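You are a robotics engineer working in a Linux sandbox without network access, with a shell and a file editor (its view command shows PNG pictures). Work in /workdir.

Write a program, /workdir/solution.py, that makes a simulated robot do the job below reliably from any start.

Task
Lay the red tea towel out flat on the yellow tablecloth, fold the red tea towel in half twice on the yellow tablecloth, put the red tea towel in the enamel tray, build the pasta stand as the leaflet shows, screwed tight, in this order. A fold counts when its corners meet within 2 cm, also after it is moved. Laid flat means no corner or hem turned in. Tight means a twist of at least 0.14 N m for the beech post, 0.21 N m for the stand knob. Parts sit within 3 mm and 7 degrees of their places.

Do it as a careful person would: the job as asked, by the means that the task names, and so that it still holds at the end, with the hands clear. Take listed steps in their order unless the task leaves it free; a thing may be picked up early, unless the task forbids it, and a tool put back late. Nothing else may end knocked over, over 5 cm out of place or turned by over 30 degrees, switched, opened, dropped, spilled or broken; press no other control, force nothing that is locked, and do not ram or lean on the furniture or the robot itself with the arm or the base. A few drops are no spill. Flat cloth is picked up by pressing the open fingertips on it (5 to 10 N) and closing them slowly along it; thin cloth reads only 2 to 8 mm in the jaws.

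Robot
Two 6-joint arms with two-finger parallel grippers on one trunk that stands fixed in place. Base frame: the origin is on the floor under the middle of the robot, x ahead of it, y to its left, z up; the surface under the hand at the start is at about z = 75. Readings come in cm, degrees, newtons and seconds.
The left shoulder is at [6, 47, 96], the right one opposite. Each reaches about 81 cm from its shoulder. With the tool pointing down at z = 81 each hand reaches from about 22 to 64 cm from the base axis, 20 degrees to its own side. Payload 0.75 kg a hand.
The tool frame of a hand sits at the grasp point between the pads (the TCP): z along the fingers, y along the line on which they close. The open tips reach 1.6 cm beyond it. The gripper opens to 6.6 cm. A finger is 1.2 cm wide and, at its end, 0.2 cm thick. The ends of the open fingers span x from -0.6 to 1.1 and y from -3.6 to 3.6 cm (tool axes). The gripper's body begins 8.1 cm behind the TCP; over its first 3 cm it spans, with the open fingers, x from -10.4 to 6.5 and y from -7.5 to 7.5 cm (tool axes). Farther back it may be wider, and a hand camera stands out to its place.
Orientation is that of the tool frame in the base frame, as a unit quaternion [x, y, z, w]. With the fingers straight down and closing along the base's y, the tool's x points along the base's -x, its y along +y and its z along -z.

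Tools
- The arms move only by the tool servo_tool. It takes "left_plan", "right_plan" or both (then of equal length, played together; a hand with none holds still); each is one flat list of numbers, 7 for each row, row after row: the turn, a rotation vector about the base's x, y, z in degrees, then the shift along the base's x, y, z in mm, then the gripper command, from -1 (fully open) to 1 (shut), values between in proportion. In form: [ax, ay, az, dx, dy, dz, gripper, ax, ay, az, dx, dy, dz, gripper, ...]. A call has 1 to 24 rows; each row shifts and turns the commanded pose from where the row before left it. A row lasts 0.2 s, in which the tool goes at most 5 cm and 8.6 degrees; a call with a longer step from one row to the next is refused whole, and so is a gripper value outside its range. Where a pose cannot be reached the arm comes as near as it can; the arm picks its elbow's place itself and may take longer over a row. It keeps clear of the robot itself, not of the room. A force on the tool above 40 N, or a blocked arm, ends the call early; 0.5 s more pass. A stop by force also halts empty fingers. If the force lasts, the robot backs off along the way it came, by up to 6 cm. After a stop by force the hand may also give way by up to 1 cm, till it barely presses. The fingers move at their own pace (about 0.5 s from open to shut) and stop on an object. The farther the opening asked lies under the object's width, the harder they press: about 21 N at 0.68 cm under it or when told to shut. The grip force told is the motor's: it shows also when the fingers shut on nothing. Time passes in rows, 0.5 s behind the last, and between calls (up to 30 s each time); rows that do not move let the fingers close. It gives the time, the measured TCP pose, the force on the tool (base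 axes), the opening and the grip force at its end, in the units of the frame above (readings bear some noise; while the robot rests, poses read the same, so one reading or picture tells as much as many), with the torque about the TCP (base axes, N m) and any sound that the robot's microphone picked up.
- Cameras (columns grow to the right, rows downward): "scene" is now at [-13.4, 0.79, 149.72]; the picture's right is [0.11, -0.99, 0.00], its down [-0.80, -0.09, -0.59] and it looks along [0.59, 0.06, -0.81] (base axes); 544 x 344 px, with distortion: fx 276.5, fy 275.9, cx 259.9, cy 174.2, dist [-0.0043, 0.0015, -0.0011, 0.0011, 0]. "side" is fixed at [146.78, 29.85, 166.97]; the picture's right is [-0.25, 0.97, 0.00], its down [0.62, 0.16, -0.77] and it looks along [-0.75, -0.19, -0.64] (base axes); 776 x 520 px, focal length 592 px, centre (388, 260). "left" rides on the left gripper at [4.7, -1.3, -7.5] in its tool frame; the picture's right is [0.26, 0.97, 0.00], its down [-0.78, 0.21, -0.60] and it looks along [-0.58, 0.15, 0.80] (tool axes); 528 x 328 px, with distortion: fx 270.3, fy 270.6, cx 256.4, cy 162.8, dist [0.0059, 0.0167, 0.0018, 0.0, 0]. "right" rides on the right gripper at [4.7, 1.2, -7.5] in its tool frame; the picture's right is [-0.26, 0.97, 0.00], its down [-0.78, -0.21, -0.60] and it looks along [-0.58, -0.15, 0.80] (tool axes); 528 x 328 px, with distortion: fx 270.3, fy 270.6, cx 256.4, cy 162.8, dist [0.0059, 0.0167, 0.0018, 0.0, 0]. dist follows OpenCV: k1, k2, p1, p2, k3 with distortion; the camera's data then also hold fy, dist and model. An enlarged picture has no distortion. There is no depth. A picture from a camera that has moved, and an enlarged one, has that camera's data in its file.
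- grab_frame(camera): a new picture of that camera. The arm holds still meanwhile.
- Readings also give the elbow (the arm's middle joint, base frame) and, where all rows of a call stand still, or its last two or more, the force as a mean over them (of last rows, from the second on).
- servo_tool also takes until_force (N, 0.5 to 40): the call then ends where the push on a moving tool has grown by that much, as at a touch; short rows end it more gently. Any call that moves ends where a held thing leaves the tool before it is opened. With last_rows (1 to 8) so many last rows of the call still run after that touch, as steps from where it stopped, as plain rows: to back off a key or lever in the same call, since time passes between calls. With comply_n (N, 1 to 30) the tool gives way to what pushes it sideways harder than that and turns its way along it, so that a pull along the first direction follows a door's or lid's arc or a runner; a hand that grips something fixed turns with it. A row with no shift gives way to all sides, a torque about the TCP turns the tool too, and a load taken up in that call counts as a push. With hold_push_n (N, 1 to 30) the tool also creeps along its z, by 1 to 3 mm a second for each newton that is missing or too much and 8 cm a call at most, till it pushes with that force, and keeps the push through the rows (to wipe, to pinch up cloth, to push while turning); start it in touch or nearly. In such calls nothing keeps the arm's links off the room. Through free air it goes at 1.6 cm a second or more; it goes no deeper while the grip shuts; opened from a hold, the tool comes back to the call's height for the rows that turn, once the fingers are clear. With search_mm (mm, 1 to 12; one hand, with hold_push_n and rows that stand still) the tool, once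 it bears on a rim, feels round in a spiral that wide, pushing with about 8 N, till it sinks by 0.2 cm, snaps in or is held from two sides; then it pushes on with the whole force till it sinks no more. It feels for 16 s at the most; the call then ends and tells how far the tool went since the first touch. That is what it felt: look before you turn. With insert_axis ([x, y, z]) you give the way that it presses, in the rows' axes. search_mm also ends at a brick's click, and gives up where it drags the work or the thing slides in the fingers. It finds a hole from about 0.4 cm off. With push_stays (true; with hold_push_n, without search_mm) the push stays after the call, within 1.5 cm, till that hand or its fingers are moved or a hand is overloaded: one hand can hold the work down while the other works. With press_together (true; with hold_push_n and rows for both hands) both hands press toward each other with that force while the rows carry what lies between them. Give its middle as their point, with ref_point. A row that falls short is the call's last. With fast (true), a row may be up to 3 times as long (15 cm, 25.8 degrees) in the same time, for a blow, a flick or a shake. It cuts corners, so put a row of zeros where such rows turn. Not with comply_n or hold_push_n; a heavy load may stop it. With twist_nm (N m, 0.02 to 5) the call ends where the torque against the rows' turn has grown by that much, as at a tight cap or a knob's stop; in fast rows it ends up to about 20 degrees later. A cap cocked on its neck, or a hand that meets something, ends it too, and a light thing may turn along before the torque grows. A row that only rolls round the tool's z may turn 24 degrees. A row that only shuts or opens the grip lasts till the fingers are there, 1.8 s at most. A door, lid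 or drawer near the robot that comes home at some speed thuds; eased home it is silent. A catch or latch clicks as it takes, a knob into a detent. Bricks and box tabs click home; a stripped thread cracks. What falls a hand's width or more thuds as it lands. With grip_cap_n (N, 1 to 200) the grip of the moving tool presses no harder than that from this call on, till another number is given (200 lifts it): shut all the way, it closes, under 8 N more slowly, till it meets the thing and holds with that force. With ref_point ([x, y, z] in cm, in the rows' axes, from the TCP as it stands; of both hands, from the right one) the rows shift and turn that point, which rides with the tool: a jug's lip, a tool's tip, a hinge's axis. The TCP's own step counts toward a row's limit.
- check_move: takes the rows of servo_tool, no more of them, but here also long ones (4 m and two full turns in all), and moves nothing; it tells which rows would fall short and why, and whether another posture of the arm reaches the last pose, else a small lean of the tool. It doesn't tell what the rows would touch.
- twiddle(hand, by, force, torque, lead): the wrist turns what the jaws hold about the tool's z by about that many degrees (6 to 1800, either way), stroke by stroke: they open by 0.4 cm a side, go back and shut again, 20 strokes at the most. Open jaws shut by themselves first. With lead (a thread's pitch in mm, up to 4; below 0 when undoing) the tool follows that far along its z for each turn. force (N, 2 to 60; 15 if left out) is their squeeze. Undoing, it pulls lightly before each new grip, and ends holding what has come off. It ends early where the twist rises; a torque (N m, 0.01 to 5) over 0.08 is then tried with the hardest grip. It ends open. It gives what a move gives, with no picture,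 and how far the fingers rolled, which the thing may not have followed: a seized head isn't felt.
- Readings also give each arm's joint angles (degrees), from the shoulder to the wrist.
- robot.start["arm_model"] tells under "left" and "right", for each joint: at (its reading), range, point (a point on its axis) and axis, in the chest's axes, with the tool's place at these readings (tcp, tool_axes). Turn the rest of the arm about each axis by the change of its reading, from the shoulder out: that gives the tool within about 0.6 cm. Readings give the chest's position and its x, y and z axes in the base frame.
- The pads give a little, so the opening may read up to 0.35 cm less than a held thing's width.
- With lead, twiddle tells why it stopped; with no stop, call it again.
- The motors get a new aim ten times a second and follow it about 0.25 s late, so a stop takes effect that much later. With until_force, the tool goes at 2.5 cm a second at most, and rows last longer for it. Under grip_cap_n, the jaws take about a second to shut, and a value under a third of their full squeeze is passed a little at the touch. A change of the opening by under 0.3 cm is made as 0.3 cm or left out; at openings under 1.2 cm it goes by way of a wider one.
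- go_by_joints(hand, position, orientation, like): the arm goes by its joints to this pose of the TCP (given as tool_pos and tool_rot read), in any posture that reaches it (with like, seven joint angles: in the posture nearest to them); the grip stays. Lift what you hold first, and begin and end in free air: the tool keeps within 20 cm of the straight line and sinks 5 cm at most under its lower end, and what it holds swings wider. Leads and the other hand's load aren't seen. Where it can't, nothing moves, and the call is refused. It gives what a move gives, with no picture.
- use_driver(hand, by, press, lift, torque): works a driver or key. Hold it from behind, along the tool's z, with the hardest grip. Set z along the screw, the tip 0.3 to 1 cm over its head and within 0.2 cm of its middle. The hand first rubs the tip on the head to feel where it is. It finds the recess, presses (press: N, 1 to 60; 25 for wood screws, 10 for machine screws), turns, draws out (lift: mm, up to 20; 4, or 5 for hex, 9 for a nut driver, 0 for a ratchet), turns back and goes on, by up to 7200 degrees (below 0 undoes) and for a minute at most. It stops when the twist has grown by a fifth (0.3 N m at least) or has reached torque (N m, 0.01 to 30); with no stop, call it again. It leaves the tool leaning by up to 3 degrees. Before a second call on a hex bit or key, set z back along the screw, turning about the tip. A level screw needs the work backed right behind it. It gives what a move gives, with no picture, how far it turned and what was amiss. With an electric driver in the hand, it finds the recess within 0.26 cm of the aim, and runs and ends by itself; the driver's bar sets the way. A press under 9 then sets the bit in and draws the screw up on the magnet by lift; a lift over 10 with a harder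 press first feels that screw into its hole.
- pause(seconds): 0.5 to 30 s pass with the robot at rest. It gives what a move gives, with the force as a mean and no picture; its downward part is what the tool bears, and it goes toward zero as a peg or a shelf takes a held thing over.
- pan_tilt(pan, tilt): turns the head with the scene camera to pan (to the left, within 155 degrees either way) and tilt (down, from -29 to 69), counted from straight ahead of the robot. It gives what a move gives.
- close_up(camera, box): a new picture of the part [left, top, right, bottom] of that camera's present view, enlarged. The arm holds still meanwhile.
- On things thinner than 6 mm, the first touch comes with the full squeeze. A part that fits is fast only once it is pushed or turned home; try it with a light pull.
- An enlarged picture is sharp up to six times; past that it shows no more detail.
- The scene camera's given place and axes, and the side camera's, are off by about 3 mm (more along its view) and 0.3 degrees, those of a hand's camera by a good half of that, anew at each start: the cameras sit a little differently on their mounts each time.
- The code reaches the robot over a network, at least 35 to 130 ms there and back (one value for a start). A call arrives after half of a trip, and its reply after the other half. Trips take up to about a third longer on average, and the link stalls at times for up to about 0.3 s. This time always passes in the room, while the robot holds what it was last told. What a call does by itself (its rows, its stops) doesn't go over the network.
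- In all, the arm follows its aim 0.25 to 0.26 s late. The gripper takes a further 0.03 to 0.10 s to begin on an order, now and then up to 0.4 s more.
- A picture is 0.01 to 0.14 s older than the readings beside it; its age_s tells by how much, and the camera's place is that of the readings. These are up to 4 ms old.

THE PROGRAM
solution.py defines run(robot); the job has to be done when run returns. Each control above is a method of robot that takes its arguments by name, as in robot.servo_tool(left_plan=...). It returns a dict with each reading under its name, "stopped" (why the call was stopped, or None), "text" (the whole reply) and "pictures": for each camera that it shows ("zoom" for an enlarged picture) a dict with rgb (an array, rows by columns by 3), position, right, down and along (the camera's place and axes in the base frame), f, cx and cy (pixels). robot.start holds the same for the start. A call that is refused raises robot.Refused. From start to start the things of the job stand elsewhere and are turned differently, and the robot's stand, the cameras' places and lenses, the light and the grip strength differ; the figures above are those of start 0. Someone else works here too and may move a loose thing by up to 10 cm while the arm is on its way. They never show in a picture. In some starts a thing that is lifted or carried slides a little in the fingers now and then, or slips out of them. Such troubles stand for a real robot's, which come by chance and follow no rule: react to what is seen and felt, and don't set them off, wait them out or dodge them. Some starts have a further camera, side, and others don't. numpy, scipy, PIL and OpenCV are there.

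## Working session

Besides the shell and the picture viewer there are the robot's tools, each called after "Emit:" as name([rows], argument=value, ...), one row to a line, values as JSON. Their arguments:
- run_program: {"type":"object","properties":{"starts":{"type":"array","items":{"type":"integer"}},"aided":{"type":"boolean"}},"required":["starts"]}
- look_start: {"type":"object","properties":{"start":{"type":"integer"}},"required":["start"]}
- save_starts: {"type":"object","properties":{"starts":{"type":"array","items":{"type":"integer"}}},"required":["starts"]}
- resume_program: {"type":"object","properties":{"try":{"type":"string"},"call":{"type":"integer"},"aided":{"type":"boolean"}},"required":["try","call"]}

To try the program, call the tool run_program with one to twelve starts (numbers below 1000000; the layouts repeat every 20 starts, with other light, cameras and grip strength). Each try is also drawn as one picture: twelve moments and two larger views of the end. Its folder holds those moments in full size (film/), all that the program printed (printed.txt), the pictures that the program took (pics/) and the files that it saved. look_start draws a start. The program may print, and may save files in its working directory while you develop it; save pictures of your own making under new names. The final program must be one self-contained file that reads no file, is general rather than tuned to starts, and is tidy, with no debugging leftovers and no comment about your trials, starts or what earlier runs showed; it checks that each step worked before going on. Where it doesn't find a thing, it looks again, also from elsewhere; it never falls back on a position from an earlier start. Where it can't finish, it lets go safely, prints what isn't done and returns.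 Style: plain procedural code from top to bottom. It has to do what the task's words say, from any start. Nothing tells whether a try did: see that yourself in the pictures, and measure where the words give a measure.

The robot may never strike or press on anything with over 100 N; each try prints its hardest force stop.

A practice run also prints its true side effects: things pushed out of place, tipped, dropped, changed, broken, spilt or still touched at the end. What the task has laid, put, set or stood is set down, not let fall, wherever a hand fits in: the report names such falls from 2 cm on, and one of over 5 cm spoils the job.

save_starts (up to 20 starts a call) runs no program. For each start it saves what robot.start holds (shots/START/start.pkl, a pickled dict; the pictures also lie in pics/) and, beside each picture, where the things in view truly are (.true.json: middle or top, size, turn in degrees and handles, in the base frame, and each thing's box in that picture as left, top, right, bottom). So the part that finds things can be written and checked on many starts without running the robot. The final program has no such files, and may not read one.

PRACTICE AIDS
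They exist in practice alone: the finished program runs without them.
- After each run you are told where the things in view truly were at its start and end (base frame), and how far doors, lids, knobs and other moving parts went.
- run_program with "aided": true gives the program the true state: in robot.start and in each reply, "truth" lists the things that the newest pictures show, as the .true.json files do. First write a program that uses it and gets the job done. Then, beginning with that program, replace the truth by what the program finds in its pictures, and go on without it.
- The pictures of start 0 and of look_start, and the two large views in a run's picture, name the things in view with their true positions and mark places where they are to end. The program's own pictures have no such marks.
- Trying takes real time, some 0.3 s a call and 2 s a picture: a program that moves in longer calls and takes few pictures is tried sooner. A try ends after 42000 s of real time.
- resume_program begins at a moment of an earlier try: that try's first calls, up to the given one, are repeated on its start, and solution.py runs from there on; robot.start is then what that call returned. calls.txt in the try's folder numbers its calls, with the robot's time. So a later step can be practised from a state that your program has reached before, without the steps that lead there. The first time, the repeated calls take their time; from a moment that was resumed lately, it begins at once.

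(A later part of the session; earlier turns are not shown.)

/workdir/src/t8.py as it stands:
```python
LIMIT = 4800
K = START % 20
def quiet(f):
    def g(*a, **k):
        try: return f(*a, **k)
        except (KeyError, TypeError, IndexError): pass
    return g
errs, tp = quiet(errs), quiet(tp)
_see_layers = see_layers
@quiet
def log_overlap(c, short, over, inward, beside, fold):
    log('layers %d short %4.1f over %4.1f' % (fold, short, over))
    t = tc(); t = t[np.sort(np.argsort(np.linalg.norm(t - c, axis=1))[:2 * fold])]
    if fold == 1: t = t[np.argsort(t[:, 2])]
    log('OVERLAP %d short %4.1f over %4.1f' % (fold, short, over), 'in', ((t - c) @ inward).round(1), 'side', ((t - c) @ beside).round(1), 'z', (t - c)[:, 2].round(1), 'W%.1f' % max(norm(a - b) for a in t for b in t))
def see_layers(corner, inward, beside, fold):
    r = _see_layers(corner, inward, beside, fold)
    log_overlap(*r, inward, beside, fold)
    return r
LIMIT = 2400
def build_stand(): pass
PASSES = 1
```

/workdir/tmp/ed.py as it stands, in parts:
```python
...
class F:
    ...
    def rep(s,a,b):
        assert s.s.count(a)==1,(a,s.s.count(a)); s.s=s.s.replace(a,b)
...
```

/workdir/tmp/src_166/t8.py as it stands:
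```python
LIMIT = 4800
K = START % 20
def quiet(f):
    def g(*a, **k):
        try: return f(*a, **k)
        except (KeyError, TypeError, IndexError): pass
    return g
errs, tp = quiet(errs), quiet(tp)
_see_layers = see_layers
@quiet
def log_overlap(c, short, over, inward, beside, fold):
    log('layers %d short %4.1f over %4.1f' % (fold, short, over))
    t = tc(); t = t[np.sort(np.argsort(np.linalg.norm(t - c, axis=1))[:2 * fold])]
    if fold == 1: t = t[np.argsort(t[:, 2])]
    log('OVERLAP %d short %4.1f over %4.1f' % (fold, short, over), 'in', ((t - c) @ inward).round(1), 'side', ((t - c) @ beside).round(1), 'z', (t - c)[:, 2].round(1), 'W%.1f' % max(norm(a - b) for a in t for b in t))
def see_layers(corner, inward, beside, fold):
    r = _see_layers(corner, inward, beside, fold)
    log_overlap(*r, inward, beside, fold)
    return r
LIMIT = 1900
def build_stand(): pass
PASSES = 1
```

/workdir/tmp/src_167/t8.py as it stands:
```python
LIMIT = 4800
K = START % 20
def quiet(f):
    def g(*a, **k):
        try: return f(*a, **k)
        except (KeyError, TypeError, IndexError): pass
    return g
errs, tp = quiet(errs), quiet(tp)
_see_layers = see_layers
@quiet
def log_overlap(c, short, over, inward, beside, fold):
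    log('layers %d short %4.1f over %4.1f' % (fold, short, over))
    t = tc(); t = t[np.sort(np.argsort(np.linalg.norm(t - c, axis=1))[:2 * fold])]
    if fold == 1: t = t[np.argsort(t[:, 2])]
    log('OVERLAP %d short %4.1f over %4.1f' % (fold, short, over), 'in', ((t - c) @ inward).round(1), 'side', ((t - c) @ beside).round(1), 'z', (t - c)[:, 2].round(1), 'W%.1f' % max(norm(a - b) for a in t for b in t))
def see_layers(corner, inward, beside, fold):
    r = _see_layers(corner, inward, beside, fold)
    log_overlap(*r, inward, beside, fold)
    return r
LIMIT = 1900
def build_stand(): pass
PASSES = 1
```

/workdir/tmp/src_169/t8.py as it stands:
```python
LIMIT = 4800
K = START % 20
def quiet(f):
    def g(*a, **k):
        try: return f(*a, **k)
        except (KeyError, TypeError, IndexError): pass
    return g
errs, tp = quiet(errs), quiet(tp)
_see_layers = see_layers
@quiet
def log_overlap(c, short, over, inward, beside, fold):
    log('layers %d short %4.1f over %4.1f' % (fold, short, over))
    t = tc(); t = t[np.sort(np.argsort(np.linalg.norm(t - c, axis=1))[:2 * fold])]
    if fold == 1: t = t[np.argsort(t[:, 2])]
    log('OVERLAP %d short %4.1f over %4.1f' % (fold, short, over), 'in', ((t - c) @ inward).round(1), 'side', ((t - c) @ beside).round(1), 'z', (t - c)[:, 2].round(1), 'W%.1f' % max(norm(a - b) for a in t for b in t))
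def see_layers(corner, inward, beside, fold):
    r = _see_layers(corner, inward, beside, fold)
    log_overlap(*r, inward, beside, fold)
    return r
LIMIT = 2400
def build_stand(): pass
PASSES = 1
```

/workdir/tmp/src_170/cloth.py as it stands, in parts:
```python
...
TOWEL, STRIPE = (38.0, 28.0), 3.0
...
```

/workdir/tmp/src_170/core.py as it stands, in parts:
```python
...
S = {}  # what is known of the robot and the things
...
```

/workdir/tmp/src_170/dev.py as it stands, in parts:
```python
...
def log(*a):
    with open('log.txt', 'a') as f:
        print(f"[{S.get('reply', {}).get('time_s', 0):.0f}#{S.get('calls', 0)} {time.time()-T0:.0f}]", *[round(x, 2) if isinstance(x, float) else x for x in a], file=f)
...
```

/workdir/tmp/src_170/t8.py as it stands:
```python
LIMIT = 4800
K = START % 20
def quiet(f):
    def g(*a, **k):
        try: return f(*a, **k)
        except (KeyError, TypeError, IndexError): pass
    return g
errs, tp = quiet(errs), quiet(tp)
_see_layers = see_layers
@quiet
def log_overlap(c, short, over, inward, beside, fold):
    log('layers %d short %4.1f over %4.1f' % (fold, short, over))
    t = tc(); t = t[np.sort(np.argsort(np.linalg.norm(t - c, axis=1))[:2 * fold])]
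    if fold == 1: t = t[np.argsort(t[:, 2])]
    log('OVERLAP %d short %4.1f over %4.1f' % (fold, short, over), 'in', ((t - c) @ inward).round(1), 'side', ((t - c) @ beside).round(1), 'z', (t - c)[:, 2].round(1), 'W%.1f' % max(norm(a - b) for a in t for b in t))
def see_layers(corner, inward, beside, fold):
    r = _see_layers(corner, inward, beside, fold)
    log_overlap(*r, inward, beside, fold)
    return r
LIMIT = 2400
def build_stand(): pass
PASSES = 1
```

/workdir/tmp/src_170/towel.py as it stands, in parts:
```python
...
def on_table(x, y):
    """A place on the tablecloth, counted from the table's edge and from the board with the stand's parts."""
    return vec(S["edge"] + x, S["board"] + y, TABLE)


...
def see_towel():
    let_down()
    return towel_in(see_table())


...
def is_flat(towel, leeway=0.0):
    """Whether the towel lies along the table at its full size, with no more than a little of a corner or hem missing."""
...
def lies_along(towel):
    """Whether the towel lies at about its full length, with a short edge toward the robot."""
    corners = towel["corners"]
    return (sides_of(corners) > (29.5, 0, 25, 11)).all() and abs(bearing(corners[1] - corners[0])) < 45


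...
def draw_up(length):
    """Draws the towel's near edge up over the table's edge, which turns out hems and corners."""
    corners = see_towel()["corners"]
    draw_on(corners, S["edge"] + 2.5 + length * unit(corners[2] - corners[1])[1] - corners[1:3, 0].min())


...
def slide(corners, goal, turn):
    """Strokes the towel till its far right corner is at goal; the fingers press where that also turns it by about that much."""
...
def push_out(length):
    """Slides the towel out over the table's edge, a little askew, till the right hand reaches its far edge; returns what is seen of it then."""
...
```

```bash
cd /workdir && for s in 415 430 431 432 435 436 441; do grep -m1 -B3 "AGAIN" runs/170_start$s/log.txt | grep "\] seen" | tail -1 | cut -c1-170 | sed "s/^/$s /"; grep -m1 -A1 "\] hang [0-9]" runs/170_start$s/log.txt | cut -c1-110; done; cat tmp/vv.py | head -30
```

```text
415 [188#103 349] seen 26.4 15.8 75.7 | 64.0 14.8 75.1 | 59.5 38.5 75.1 | 25.8 36.2 75.1 | open 0.93 top 77.2 seen (26.8 14.6) (64.3 13.8) (58.8 41.2) (27.0 38.4)
[163#90 307] hang 26.0 12.6 112.1 | 26.2 14.6 79.5 | 23.6 39.9 81.3 | 23.6 33.2 111.8 | open 0.09 top 114.3 
[173#94 328] seen 21.1 15.8 70.6 | 54.9 14.9 75.1 | 51.3 39.1 75.1 | 21.9 36.1 69.7 | open 0.84 top 77.3 seen 
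430 [176#100 310] seen 26.8 8.4 75.3 | 64.7 8.2 75.1 | 62.9 36.0 75.1 | 26.6 28.6 75.1 | open 0.93 top 77.6 seen (26.6 7.7) (63.9 7.3) (61.8 35.0) (27.4 30.6)
[152#88 262] hang 25.5 7.2 111.9 | 25.7 10.9 79.2 | 32.5 31.9 82.0 | 21.9 27.9 115.6 | open 0.1 top 115.6 
[162#92 289] seen 20.6 7.8 70.8 | 55.1 9.1 75.1 | 52.9 36.6 75.1 | 21.7 26.9 69.7 | open 0.85 top 77.3 seen (2
431 [212#119 395] seen 26.2 22.6 75.1 | 64.1 23.2 75.1 | 63.5 40.0 76.3 | 27.3 49.1 75.1 | open 0.82 top 77.1 seen (26.5 23.0) (63.9 22.8) (63.4 42.6) (27.9 49.2)
[174#98 321] hang 26.3 14.9 112.1 | 25.2 21.9 78.6 | 31.2 36.9 80.3 | 25.0 42.5 116.4 | open 0.11 top 116.4 
[183#102 338] seen 21.7 24.4 69.5 | 54.3 22.4 75.1 | 54.0 38.1 78.0 | 21.7 48.0 71.3 | open 0.71 top 78.0 seen
432 [209#117 371] seen 27.7 14.7 76.4 | 64.5 13.9 75.1 | 59.1 37.0 75.1 | 25.9 34.6 75.5 | open 0.89 top 77.5 seen (26.8 13.8) (63.5 13.1) (61.6 37.0) (27.6 36.7)
[170#96 307] hang 25.9 13.8 113.5 | 26.3 14.9 79.9 | 23.5 39.1 81.4 | 25.1 34.6 113.0 | open 0.09 top 114.3 
[178#100 325] seen 20.8 15.7 70.3 | 54.4 14.4 75.1 | 49.8 37.6 75.1 | 21.2 35.2 69.6 | open 0.82 top 77.2 seen
435 [180#100 317] seen 29.0 15.8 75.2 | 66.8 14.6 75.1 | 58.2 39.2 75.1 | 29.7 41.9 75.1 | open 0.83 top 77.6 seen (29.2 15.2) (66.8 14.0) (58.0 38.8) (30.5 41.3)
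[154#87 264] hang 26.3 14.4 110.2 | 25.9 17.4 79.7 | 22.4 31.9 81.3 | 23.4 40.0 111.1 | open 0.13 top 114.8 
[164#91 290] seen 21.5 16.4 70.2 | 55.0 15.2 75.1 | 46.9 40.4 75.1 | 20.5 38.6 69.9 | open 0.73 top 77.4 seen 
436 [178#106 313] seen 25.6 15.3 75.2 | 63.3 13.2 75.1 | 63.4 41.0 75.1 | 25.8 41.0 75.1 | open 1.0 top 76.7 seen (25.0 15.0) (62.0 12.7) (62.1 40.5) (26.4 40.3)
[155#94 275] hang 25.6 14.2 110.4 | 25.6 14.3 79.7 | 24.8 38.6 79.2 | 25.0 38.0 116.0 | open 0.09 top 116.0 
[164#98 293] seen 21.7 16.2 69.5 | 54.1 13.6 75.1 | 54.1 41.2 75.1 | 20.4 39.9 70.3 | open 0.89 top 76.7 seen 
441 [179#104 330] seen 26.6 15.3 75.3 | 64.3 15.4 75.1 | 63.5 43.0 75.1 | 27.1 36.0 75.1 | open 0.97 top 77.4 seen (26.8 14.8) (64.4 14.9) (63.4 42.9) (27.8 38.9)
[156#91 284] hang 26.2 14.2 110.3 | 26.4 17.9 80.0 | 26.9 42.9 82.6 | 24.3 36.0 111.2 | open 0.11 top 114.3 
[164#95 304] seen 22.0 14.8 69.5 | 54.3 15.7 75.1 | 52.8 43.2 75.1 | 22.2 35.5 69.6 | open 0.87 top 77.1 seen 
# vv.py COLS W run:pattern ... : raw pictures of several runs
import sys,pickle,glob,numpy as np,cv2,os
os.path.exists("/workdir/tmp/m.png") and os.remove("/workdir/tmp/m.png")
cols,W=int(sys.argv[1]),int(sys.argv[2]);ims=[]
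for a in sys.argv[3:]:
    r,n,*sl=a.split(':',2);fs=sorted(glob.glob(f'/workdir/runs/{r}*/pic_*{n}.pkl'))
    for f in eval(f"fs[{sl[0]}]") if sl else fs:
        p=pickle.load(open(f,'rb'));p=p['rgb'] if isinstance(p,dict) else p
        im=cv2.resize(np.ascontiguousarray(p[...,::-1]).astype(np.uint8),(W,int(W*.64)),interpolation=cv2.INTER_AREA);cv2.putText(im,r+' '+os.path.basename(f)[4:-4],(4,14),0,.5,(255,0,0));ims.append(im)
while len(ims)%cols: ims.append(ims[0]*0)
cv2.imwrite('/workdir/tmp/m.png',np.vstack([np.hstack(ims[i:i+cols]) for i in range(0,len(ims),cols)]))
```

```bash
cd /workdir && python3 tmp/vv.py 3 460 170_start415:0103_scene 170_start430:0100_scene 170_start431:0119_scene 170_start432:0117_scene 170_start435:0100_scene 170_start436:0106_scene 170_start441:0104_scene 170_start430:0060_scene 169_start416:0104_scene; python3 tmp/sh.py 164 165 167 168 169 | cut -c1-100 | head -120
```

```text
320 #77  0.3/0.3 sp19 sh 0.5/-0.0/2.2/2.4 cut 0.4/0.2/0.2/0.3 a0.92
    #109  0.3/0.4 sp21 sh 0.8/0.0/1.7/1.3 cut 0.2/0.3/0.3/0.1 a0.94 OK
321 #81  0.3/0.4 sp18 sh 0.9/0.1/1.3/1.6 cut 0.0/0.5/0.3/0.1 a0.93 OK
323 #79  0.3/1.4 sp20 sh 0.8/-0.1/2.6/5.0 cut 0.2/0.5/0.1/0.1 a0.90
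    #120  0.3/0.2 sp20 sh 0.8/-0.1/1.0/1.1 cut 0.4/0.2/0.2/0.3 a0.95 OK
327 #81  0.3/0.3 sp16 sh 1.1/2.2/8.5/4.5 cut 0.2/0.2/9.0/0.7 a0.76
    #115  0.2/0.4 sp24 sh 1.8/0.6/2.2/-0.5 cut 1.1/0.1/0.2/2.0 a0.91
    #177  0.3/0.2 sp24 sh 1.0/0.1/1.6/1.0 cut 0.5/0.4/0.2/0.6 a0.93 OK
332  None the right arm does not reach
    #101  0.3/0.3 sp21 sh 0.5/-0.2/1.0/0.6 cut 0.6/0.4/0.1/0.1 a0.96 OK
333  None the right arm does not reach
    #104  0.5/0.2 sp24 sh 1.0/0.6/0.5/-0.1 cut 0.3/0.2/0.1/0.6 a0.96 OK
334 #78  0.3/0.3 sp20 sh 1.1/0.2/3.2/4.5 cut 0.4/0.3/0.2/0.4 a0.86
    #113  0.3/0.4 sp20 sh 0.9/0.2/3.5/4.4 cut 0.5/0.3/0.1/0.1 a0.89
    #143  0.3/0.3 sp18 sh 1.4/8.1/0.9/1.7 cut 0.5/0.1/1.4/0.5 a0.80
    #212  0.2/0.3 sp25 sh 1.0/0.2/1.7/1.0 cut 0.5/0.4/0.1/0.1 a0.93 OK
335  None the right arm does not reach
    ss None the right arm does not reach
    s None the right arm does not reach
    #178  0.4/0.5 sp21 sh 1.1/0.3/1.0/1.1 cut 0.3/0.3/0.0/0.7 a0.93 OK
336  None the tray did not come along
    #88  0.3/0.6 sp22 sh 0.7/0.3/1.2/0.7 cut 0.1/0.5/0.1/0.5 a0.95 OK
337 #96  0.3/0.3 sp23 sh 0.5/0.2/1.1/0.5 cut 0.4/0.4/0.1/0.7 a0.95 OK
338 #102  0.3/1.2 sp20 sh 0.6/3.1/5.6/4.3 cut 0.3/0.1/0.1/0.1 a0.83
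    #144  0.3/0.3 sp20 sh 1.0/0.0/1.5/0.8 cut 0.9/0.2/0.1/0.2 a0.95 OK
339 #81  0.2/0.5 sp21 sh 0.5/0.4/2.6/2.8 cut 0.3/0.4/0.1/0.0 a0.92
    #123  0.3/0.2 sp23 sh 1.4/0.1/1.1/0.4 cut 1.1/0.3/0.0/0.2 a0.94 OK
340 #78  0.3/0.4 sp21 sh 0.4/-0.1/2.4/2.3 cut 0.7/0.7/0.2/0.1 a0.93
    #110  0.2/0.2 sp22 sh 0.7/-0.2/1.1/0.5 cut 0.1/0.5/0.2/1.0 a0.95 OK
341  None the tray did not come along
    #87  0.3/0.4 sp19 sh 0.6/-0.3/2.8/2.8 cut 0.7/0.5/0.1/0.4 a0.93
    #133  0.3/0.2 sp22 sh 0.8/-0.3/1.1/1.0 cut 0.3/0.2/0.2/0.4 a0.96 OK
342 #90 s 0.3/0.2 sp23 sh 1.1/-0.1/1.9/0.9 cut 0.4/0.5/0.3/0.4 a0.93 OK
343 #83  0.3/0.5 sp19 sh 0.4/-0.1/1.7/2.9 cut 0.3/0.4/0.2/0.1 a0.93
    #112  0.3/0.2 sp22 sh 0.2/0.0/1.1/1.4 cut 0.2/0.6/0.2/0.3 a0.95 OK
344 #80  0.3/1.2 sp20 sh 1.1/0.3/2.2/1.2 cut 0.4/0.4/0.1/0.2 a0.92 OK
345  0.3/1.3 the towel slipped from a han
     None oint flat
346 #79  0.3/1.2 sp19 sh 0.5/0.0/2.7/3.3 cut 0.2/0.1/0.1/0.3 a0.91
    #114  0.3/0.2 sp21 sh 0.3/-0.2/1.6/0.4 cut 0.6/0.0/0.0/0.4 a0.96 OK
352 #89  0.3/1.1 sp20 sh 0.6/-0.0/2.3/3.4 cut 0.3/0.5/0.2/0.4 a0.91
    #128  0.3/0.3 sp21 sh 0.7/0.1/1.9/1.9 cut 0.4/0.3/0.2/0.1 a0.93 OK
353 #78  0.3/0.3 sp18 sh 1.8/5.6/2.9/0.4 cut 0.1/0.2/3.1/1.3 a0.81
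    #129  0.3/0.3 sp25 sh 1.4/2.8/2.4/1.1 cut 0.9/0.2/0.1/0.2 a0.91
    #206  0.3/0.2 sp23 sh 1.5/0.2/1.4/0.5 cut 1.2/0.1/0.4/0.7 a0.93 OK
354 #80  0.3/0.4 sp19 sh 0.9/0.8/1.5/1.2 cut 0.4/0.1/0.2/0.4 a0.92 OK
357  None the tray did not come along
    #95  0.3/0.3 sp22 sh 0.6/0.5/1.5/0.8 cut 0.3/0.5/0.1/0.3 a0.93 OK
358 #103  0.2/1.2 sp19 sh 0.4/1.4/5.3/4.3 cut 0.1/0.2/0.1/0.1 a0.84
    #135  0.3/0.4 sp20 sh 0.3/-0.2/4.3/4.6 cut 0.1/0.3/0.5/0.1 a0.86
    #175  0.3/0.3 sp19 sh 0.2/-0.0/1.3/0.6 cut 0.5/0.2/0.1/0.2 a0.95 OK
380  None the tray did not come along
    #88  0.3/0.2 sp18 sh 0.8/0.0/1.4/1.1 cut 0.3/0.4/0.0/0.2 a0.93 OK
382 #88  0.3/1.0 sp22 sh 0.9/-0.1/1.6/0.8 cut 1.0/0.3/0.2/0.3 a0.95 OK
384 #77  0.3/0.3 sp20 sh 0.5/0.2/5.1/5.2 cut 0.1/0.3/0.3/0.2 a0.83
    #112  0.3/0.3 sp17 sh 0.8/0.3/0.9/1.3 cut 1.1/0.2/0.1/0.3 a0.94 OK
385 #81  0.3/1.3 sp16 sh 2.9/7.4/0.8/0.4 cut 0.7/0.4/0.2/0.8 a0.80
    #114  0.3/0.3 sp24 sh 1.0/0.1/1.2/1.1 cut 0.3/0.1/0.3/0.1 a0.94 OK
387  None a hand did not get hold of t
    #99  0.3/0.4 sp20 sh 0.5/0.1/2.2/3.6 cut 0.2/0.1/0.0/0.2 a0.92
    #134  0.3/0.2 sp20 sh 0.3/0.4/1.6/1.1 cut 0.2/0.3/0.1/0.3 a0.95 OK
392 #79  0.3/0.3 sp16 sh 1.0/0.2/2.3/3.9 cut 0.1/0.2/0.2/0.3 a0.90
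    #113  0.2/0.3 sp19 sh 0.7/0.5/3.7/2.1 cut 0.0/0.4/0.1/0.0 a0.93
    ss None the right arm does not reach
    #173  0.3/0.3 sp24 sh 0.5/0.0/3.7/1.6 cut 0.7/0.3/0.2/0.1 a0.91
    #248 RR 0.3/0.3 sp14 sh 6.7/4.3/11.8/10.8 cut 0.2/0.4/9.0/0.4 a0.54
    #297  0.4/0.2 sp13 sh 5.8/8.3/1.4/9.2 cut 1.0/0.9/0.1/0.5 a0.58
393 #83  0.3/1.2 sp19 sh 0.8/8.8/3.3/3.0 cut 0.2/0.3/0.2/0.2 a0.76
    #120  0.3/0.2 sp25 sh 1.2/0.5/1.8/1.1 cut 0.4/0.2/0.0/0.1 a0.94 OK
395 #81  0.3/0.2 sp21 sh 0.8/0.4/2.4/1.8 cut 0.2/0.3/0.2/0.2 a0.92
    #129  0.3/0.3 sp24 sh 1.0/0.0/1.1/1.6 cut 0.1/0.2/0.1/0.3 a0.94 OK
396 #76  0.3/0.2 sp26 sh 4.6/0.3/6.5/2.0 cut 0.2/0.1/0.1/0.2 a0.83
    #147  0.3/0.2 sp25 sh 1.1/0.0/1.3/-0.3 cut 1.3/0.2/0.2/0.2 a0.96
    #200  0.3/0.3 sp25 sh 1.1/-0.1/1.3/0.8 cut 0.6/0.3/0.1/0.1 a0.95 OK
397 #107  0.3/0.2 sp23 sh 0.7/0.1/1.5/0.6 cut 0.4/0.3/0.3/0.2 a0.94 OK
398 #108  0.3/0.2 sp19 sh 0.5/-0.1/0.8/0.6 cut 0.8/0.3/0.2/0.3 a0.95 OK
399 #77  0.3/0.4 sp18 sh 0.8/0.2/1.4/0.8 cut 0.2/0.2/0.1/0.3 a0.94 OK
400 #77  0.3/0.2 sp18 sh 0.0/-0.1/1.2/0.3 cut 0.5/0.5/0.1/0.3 a0.96 OK
401 #76  0.3/0.4 sp20 sh 0.1/-0.2/0.9/0.6 cut 0.3/0.4/0.1/0.1 a0.96 OK
402 #104  0.3/0.2 sp22 sh 0.9/0.9/1.3/0.9 cut 0.3/0.1/0.1/0.5 a0.94 OK
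403 #78  0.3/0.2 sp18 sh 0.5/0.1/1.2/0.6 cut 0.4/0.5/0.2/0.3 a0.94 OK
404 #79  0.5/0.3 sp20 sh 0.9/1.3/5.8/1.2 cut 1.2/0.3/9.0/0.2 a0.89
    #123  0.3/0.3 sp24 sh 0.8/0.1/1.0/0.5 cut 1.2/0.3/0.1/0.2 a0.94 OK
405 #77  0.3/0.3 sp17 sh 0.6/0.2/0.9/-0.4 cut 0.9/0.1/0.2/0.7 a0.96 OK
406 #79  0.3/0.2 sp16 sh 2.6/7.6/3.0/2.8 cut 0.7/0.1/0.8/0.4 a0.78
    #112  0.3/0.2 sp21 sh 0.2/-0.1/1.1/1.1 cut 0.4/0.6/0.5/0.1 a0.95 OK
407 #80  0.3/0.2 sp21 sh 1.2/0.5/1.4/0.6 cut 0.4/0.2/0.2/0.4 a0.93 OK
408 #79  0.3/0.3 sp20 sh 1.3/0.5/4.7/5.3 cut 0.2/0.1/0.6/0.3 a0.81
    #114  0.5/0.2 sp18 sh 1.1/0.6/4.0/4.5 cut 0.2/0.4/0.2/0.3 a0.88
    #145  0.3/0.3 sp18 sh 1.4/-0.0/3.9/4.9 cut 1.0/0.4/0.3/0.2 a0.89
    #184  0.3/0.3 sp19 sh 2.9/-0.1/1.8/1.7 cut 0.2/0.4/0.2/0.2 a0.92 OK
409 #95  0.3/0.3 sp21 sh 0.8/-0.1/3.0/1.5 cut 0.2/0.4/0.1/0.1 a0.94 OK
411 #78  0.3/0.4 sp12 sh 0.7/0.1/2.5/8.4 cut 0.1/0.2/0.2/0.1 a0.83
    #123  0.3/0.2 sp18 sh 0.6/0.1/1.0/1.6 cut 0.1/0.2/0.0/0.2 a0.95 OK
412  None the tray did not come along
    #98  0.3/0.6 sp20 sh 0.4/0.4/4.2/4.4 cut 0.1/0.5/9.0/0.1 a0.84
    #145  0.3/0.4 sp18 sh 0.6/0.3/1.1/0.7 cut 0.1/0.3/0.1/0.1 a0.96 OK
413 #77  0.3/0.2 sp18 sh 0.9/7.1/4.7/3.1 cut 0.5/0.4/0.3/0.3 a0.71
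    #114  0.3/0.2 sp23 sh 0.8/0.2/0.8/1.0 cut 0.3/0.3/0.3/0.2 a0.95 OK
414 #82  0.3/1.4 sp18 sh 0.4/-0.2/2.7/2.8 cut 0.3/0.4/0.3/0.2 a0.91
    #116  0.4/0.2 sp23 sh 0.9/-0.4/1.0/0.8 cut 0.2/0.2/0.3/0.1 a0.97 OK
415 #79  0.3/0.8 sp19 sh 3.5/0.2/3.3/4.8 cut 0.4/0.2/0.2/0.3 a0.88
    #112  0.6/0.2 sp18 sh 3.8/0.2/2.0/1.4 cut 0.2/0.2/0.1/0.3 a0.93 OK
416 #81  0.3/1.0 sp17 sh 0.3/0.0/4.4/5.2 cut 0.5/0.5/0.2/0.3 a0.89
     0.3/0.8 the towel slipped from a han
    #197 RRRR 0.3/0.2 sp22 sh 0.9/4.5/0.1/-0.1 cut 1.2/0.3/1.0/0.7 a0.89
    #264  0.2/0.3 sp25 sh 0.2/-0.3/0.3/-0.3 cut 1.6/0.5/0.7/0.5 a0.96
    #325  0.2/0.2 sp25 sh 4.3/-0.1/3.4/1.2 cut 0.0/0.5/0.7/0.1 a0.88
     0.4/1.5 the towel slipped from a han
417 #87  0.3/1.2 sp24 sh 0.6/0.1/1.2/0.5 cut 0.4/0.4/0.1/0.5 a0.94 OK
418 #98  0.3/0.2 sp18 sh 0.4/0.2/0.6/-0.3 cut 1.6/0.1/0.2/0.5 a0.97
    sss 0.2/0.2 the towel slipped from a han
    RRRR None a hand did not get hold of t
     None the towel is not where both 
    #277  0.6/0.4 sp12 sh 1.4/11.4/-0.6/9.8 cut 2.5/0.1/0.4/1.0 a0.61
    #343  0.7/0.2 sp13 sh 0.5/10.3/-0.3/8.2 cut 2.6/0.1/0.5/0.8 a0.64
    #384  0.4/1.3 sp17 sh 1.0/8.5/-0.3/7.8 cut 2.8/0.4/0.5/0.2 a0.67
    R None oint failed
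419 #77  0.3/1.2 sp18 sh 0.5/0.1/0.9/1.0 cut 0.1/0.2/0.1/0.5 a0.94 OK
420 #77  0.2/0.2 sp18 sh 0.7/0.1/1.4/0.4 cut 0.6/0.2/0.1/0.1 a0.94 OK
```

View /workdir/tmp/m.png

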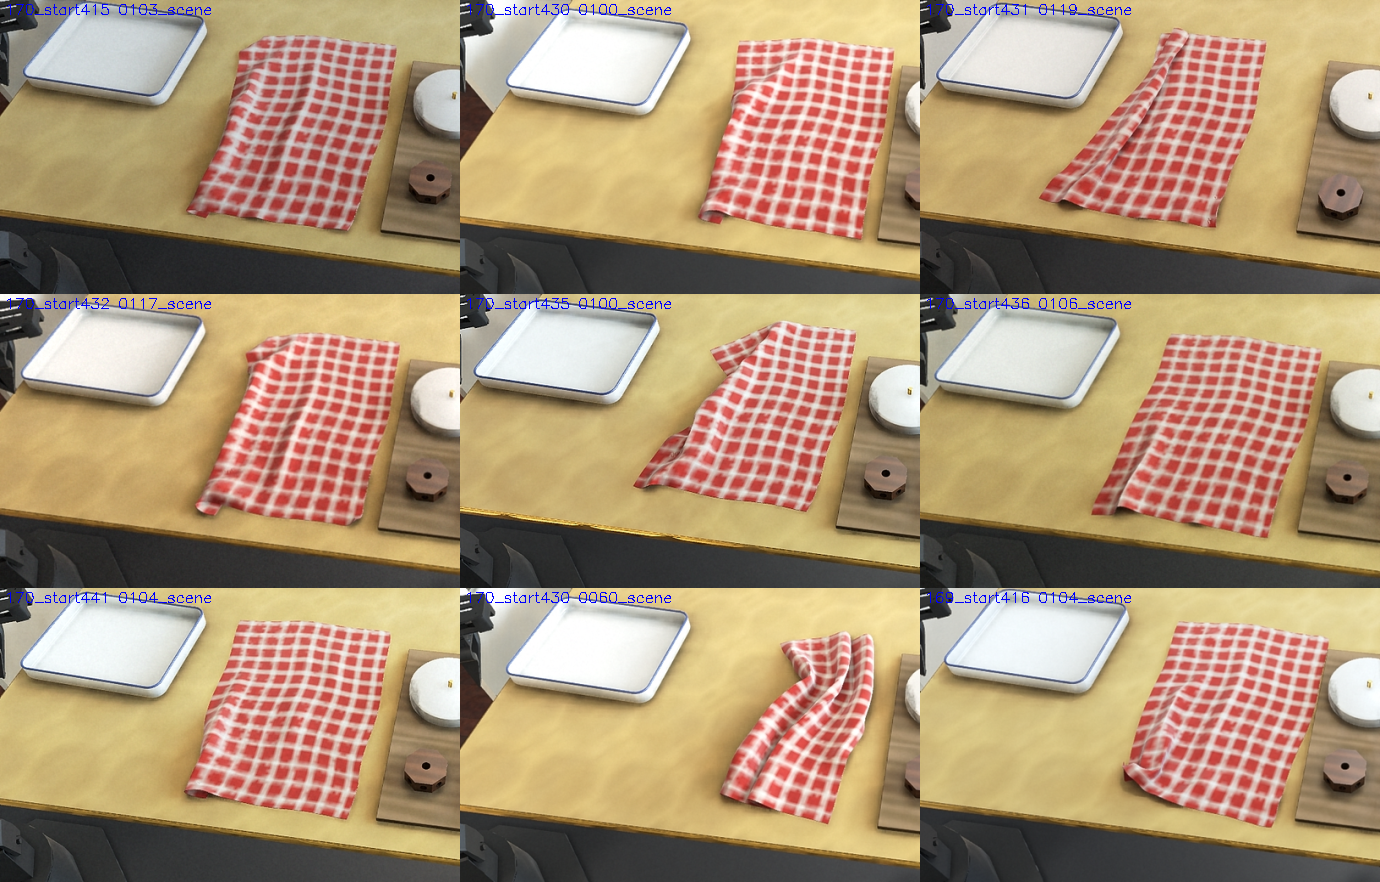

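```bash
cd /workdir && cat > tmp/e172.py <<'EOF'
import sys; sys.path.append('tmp')
from ed import F
with F('towel') as f:
    f.rep("""        if not lies_along(towel) and (towel["corners"][2] - towel["corners"][1])[1] > TOWEL[1] - 3:  # a corner that lies folded far in falls out over the edge
            push_out(TOWEL[0])
""", """        if not is_flat(towel) and (towel["corners"][2] - towel["corners"][1])[1] > TOWEL[1] - 3:  # what lies turned in at the near end falls out over the edge
            log('TIP OUT')
            push_out(TOWEL[0])
""")
    f.rep("""        if is_flat(towel, 1.0) and towel["cut"][::3].max() > 1.3:  # so does a tip that lies turned under
            log('TIP OUT')
            slide(towel["corners"], on_table(0.78 * TOWEL[0], 0.9), 0)
            draw_up(TOWEL[0])
            towel = see_towel()
""", "")
EOF
python3 tmp/e172.py; cp src/t8.py src/t10.py; cat >> src/t10.py <<'EOF'
LIMIT = 800
def fold_once():
    S.pop('home'); raise RuntimeError('flat')
_take_edge = take_edge
def take_edge(*a):
    if S.get('once'): S.pop('home'); raise RuntimeError('not flat')
    _take_edge(*a); S['once'] = 1
EOF
./mk.sh t10
```

```text
call 52
```

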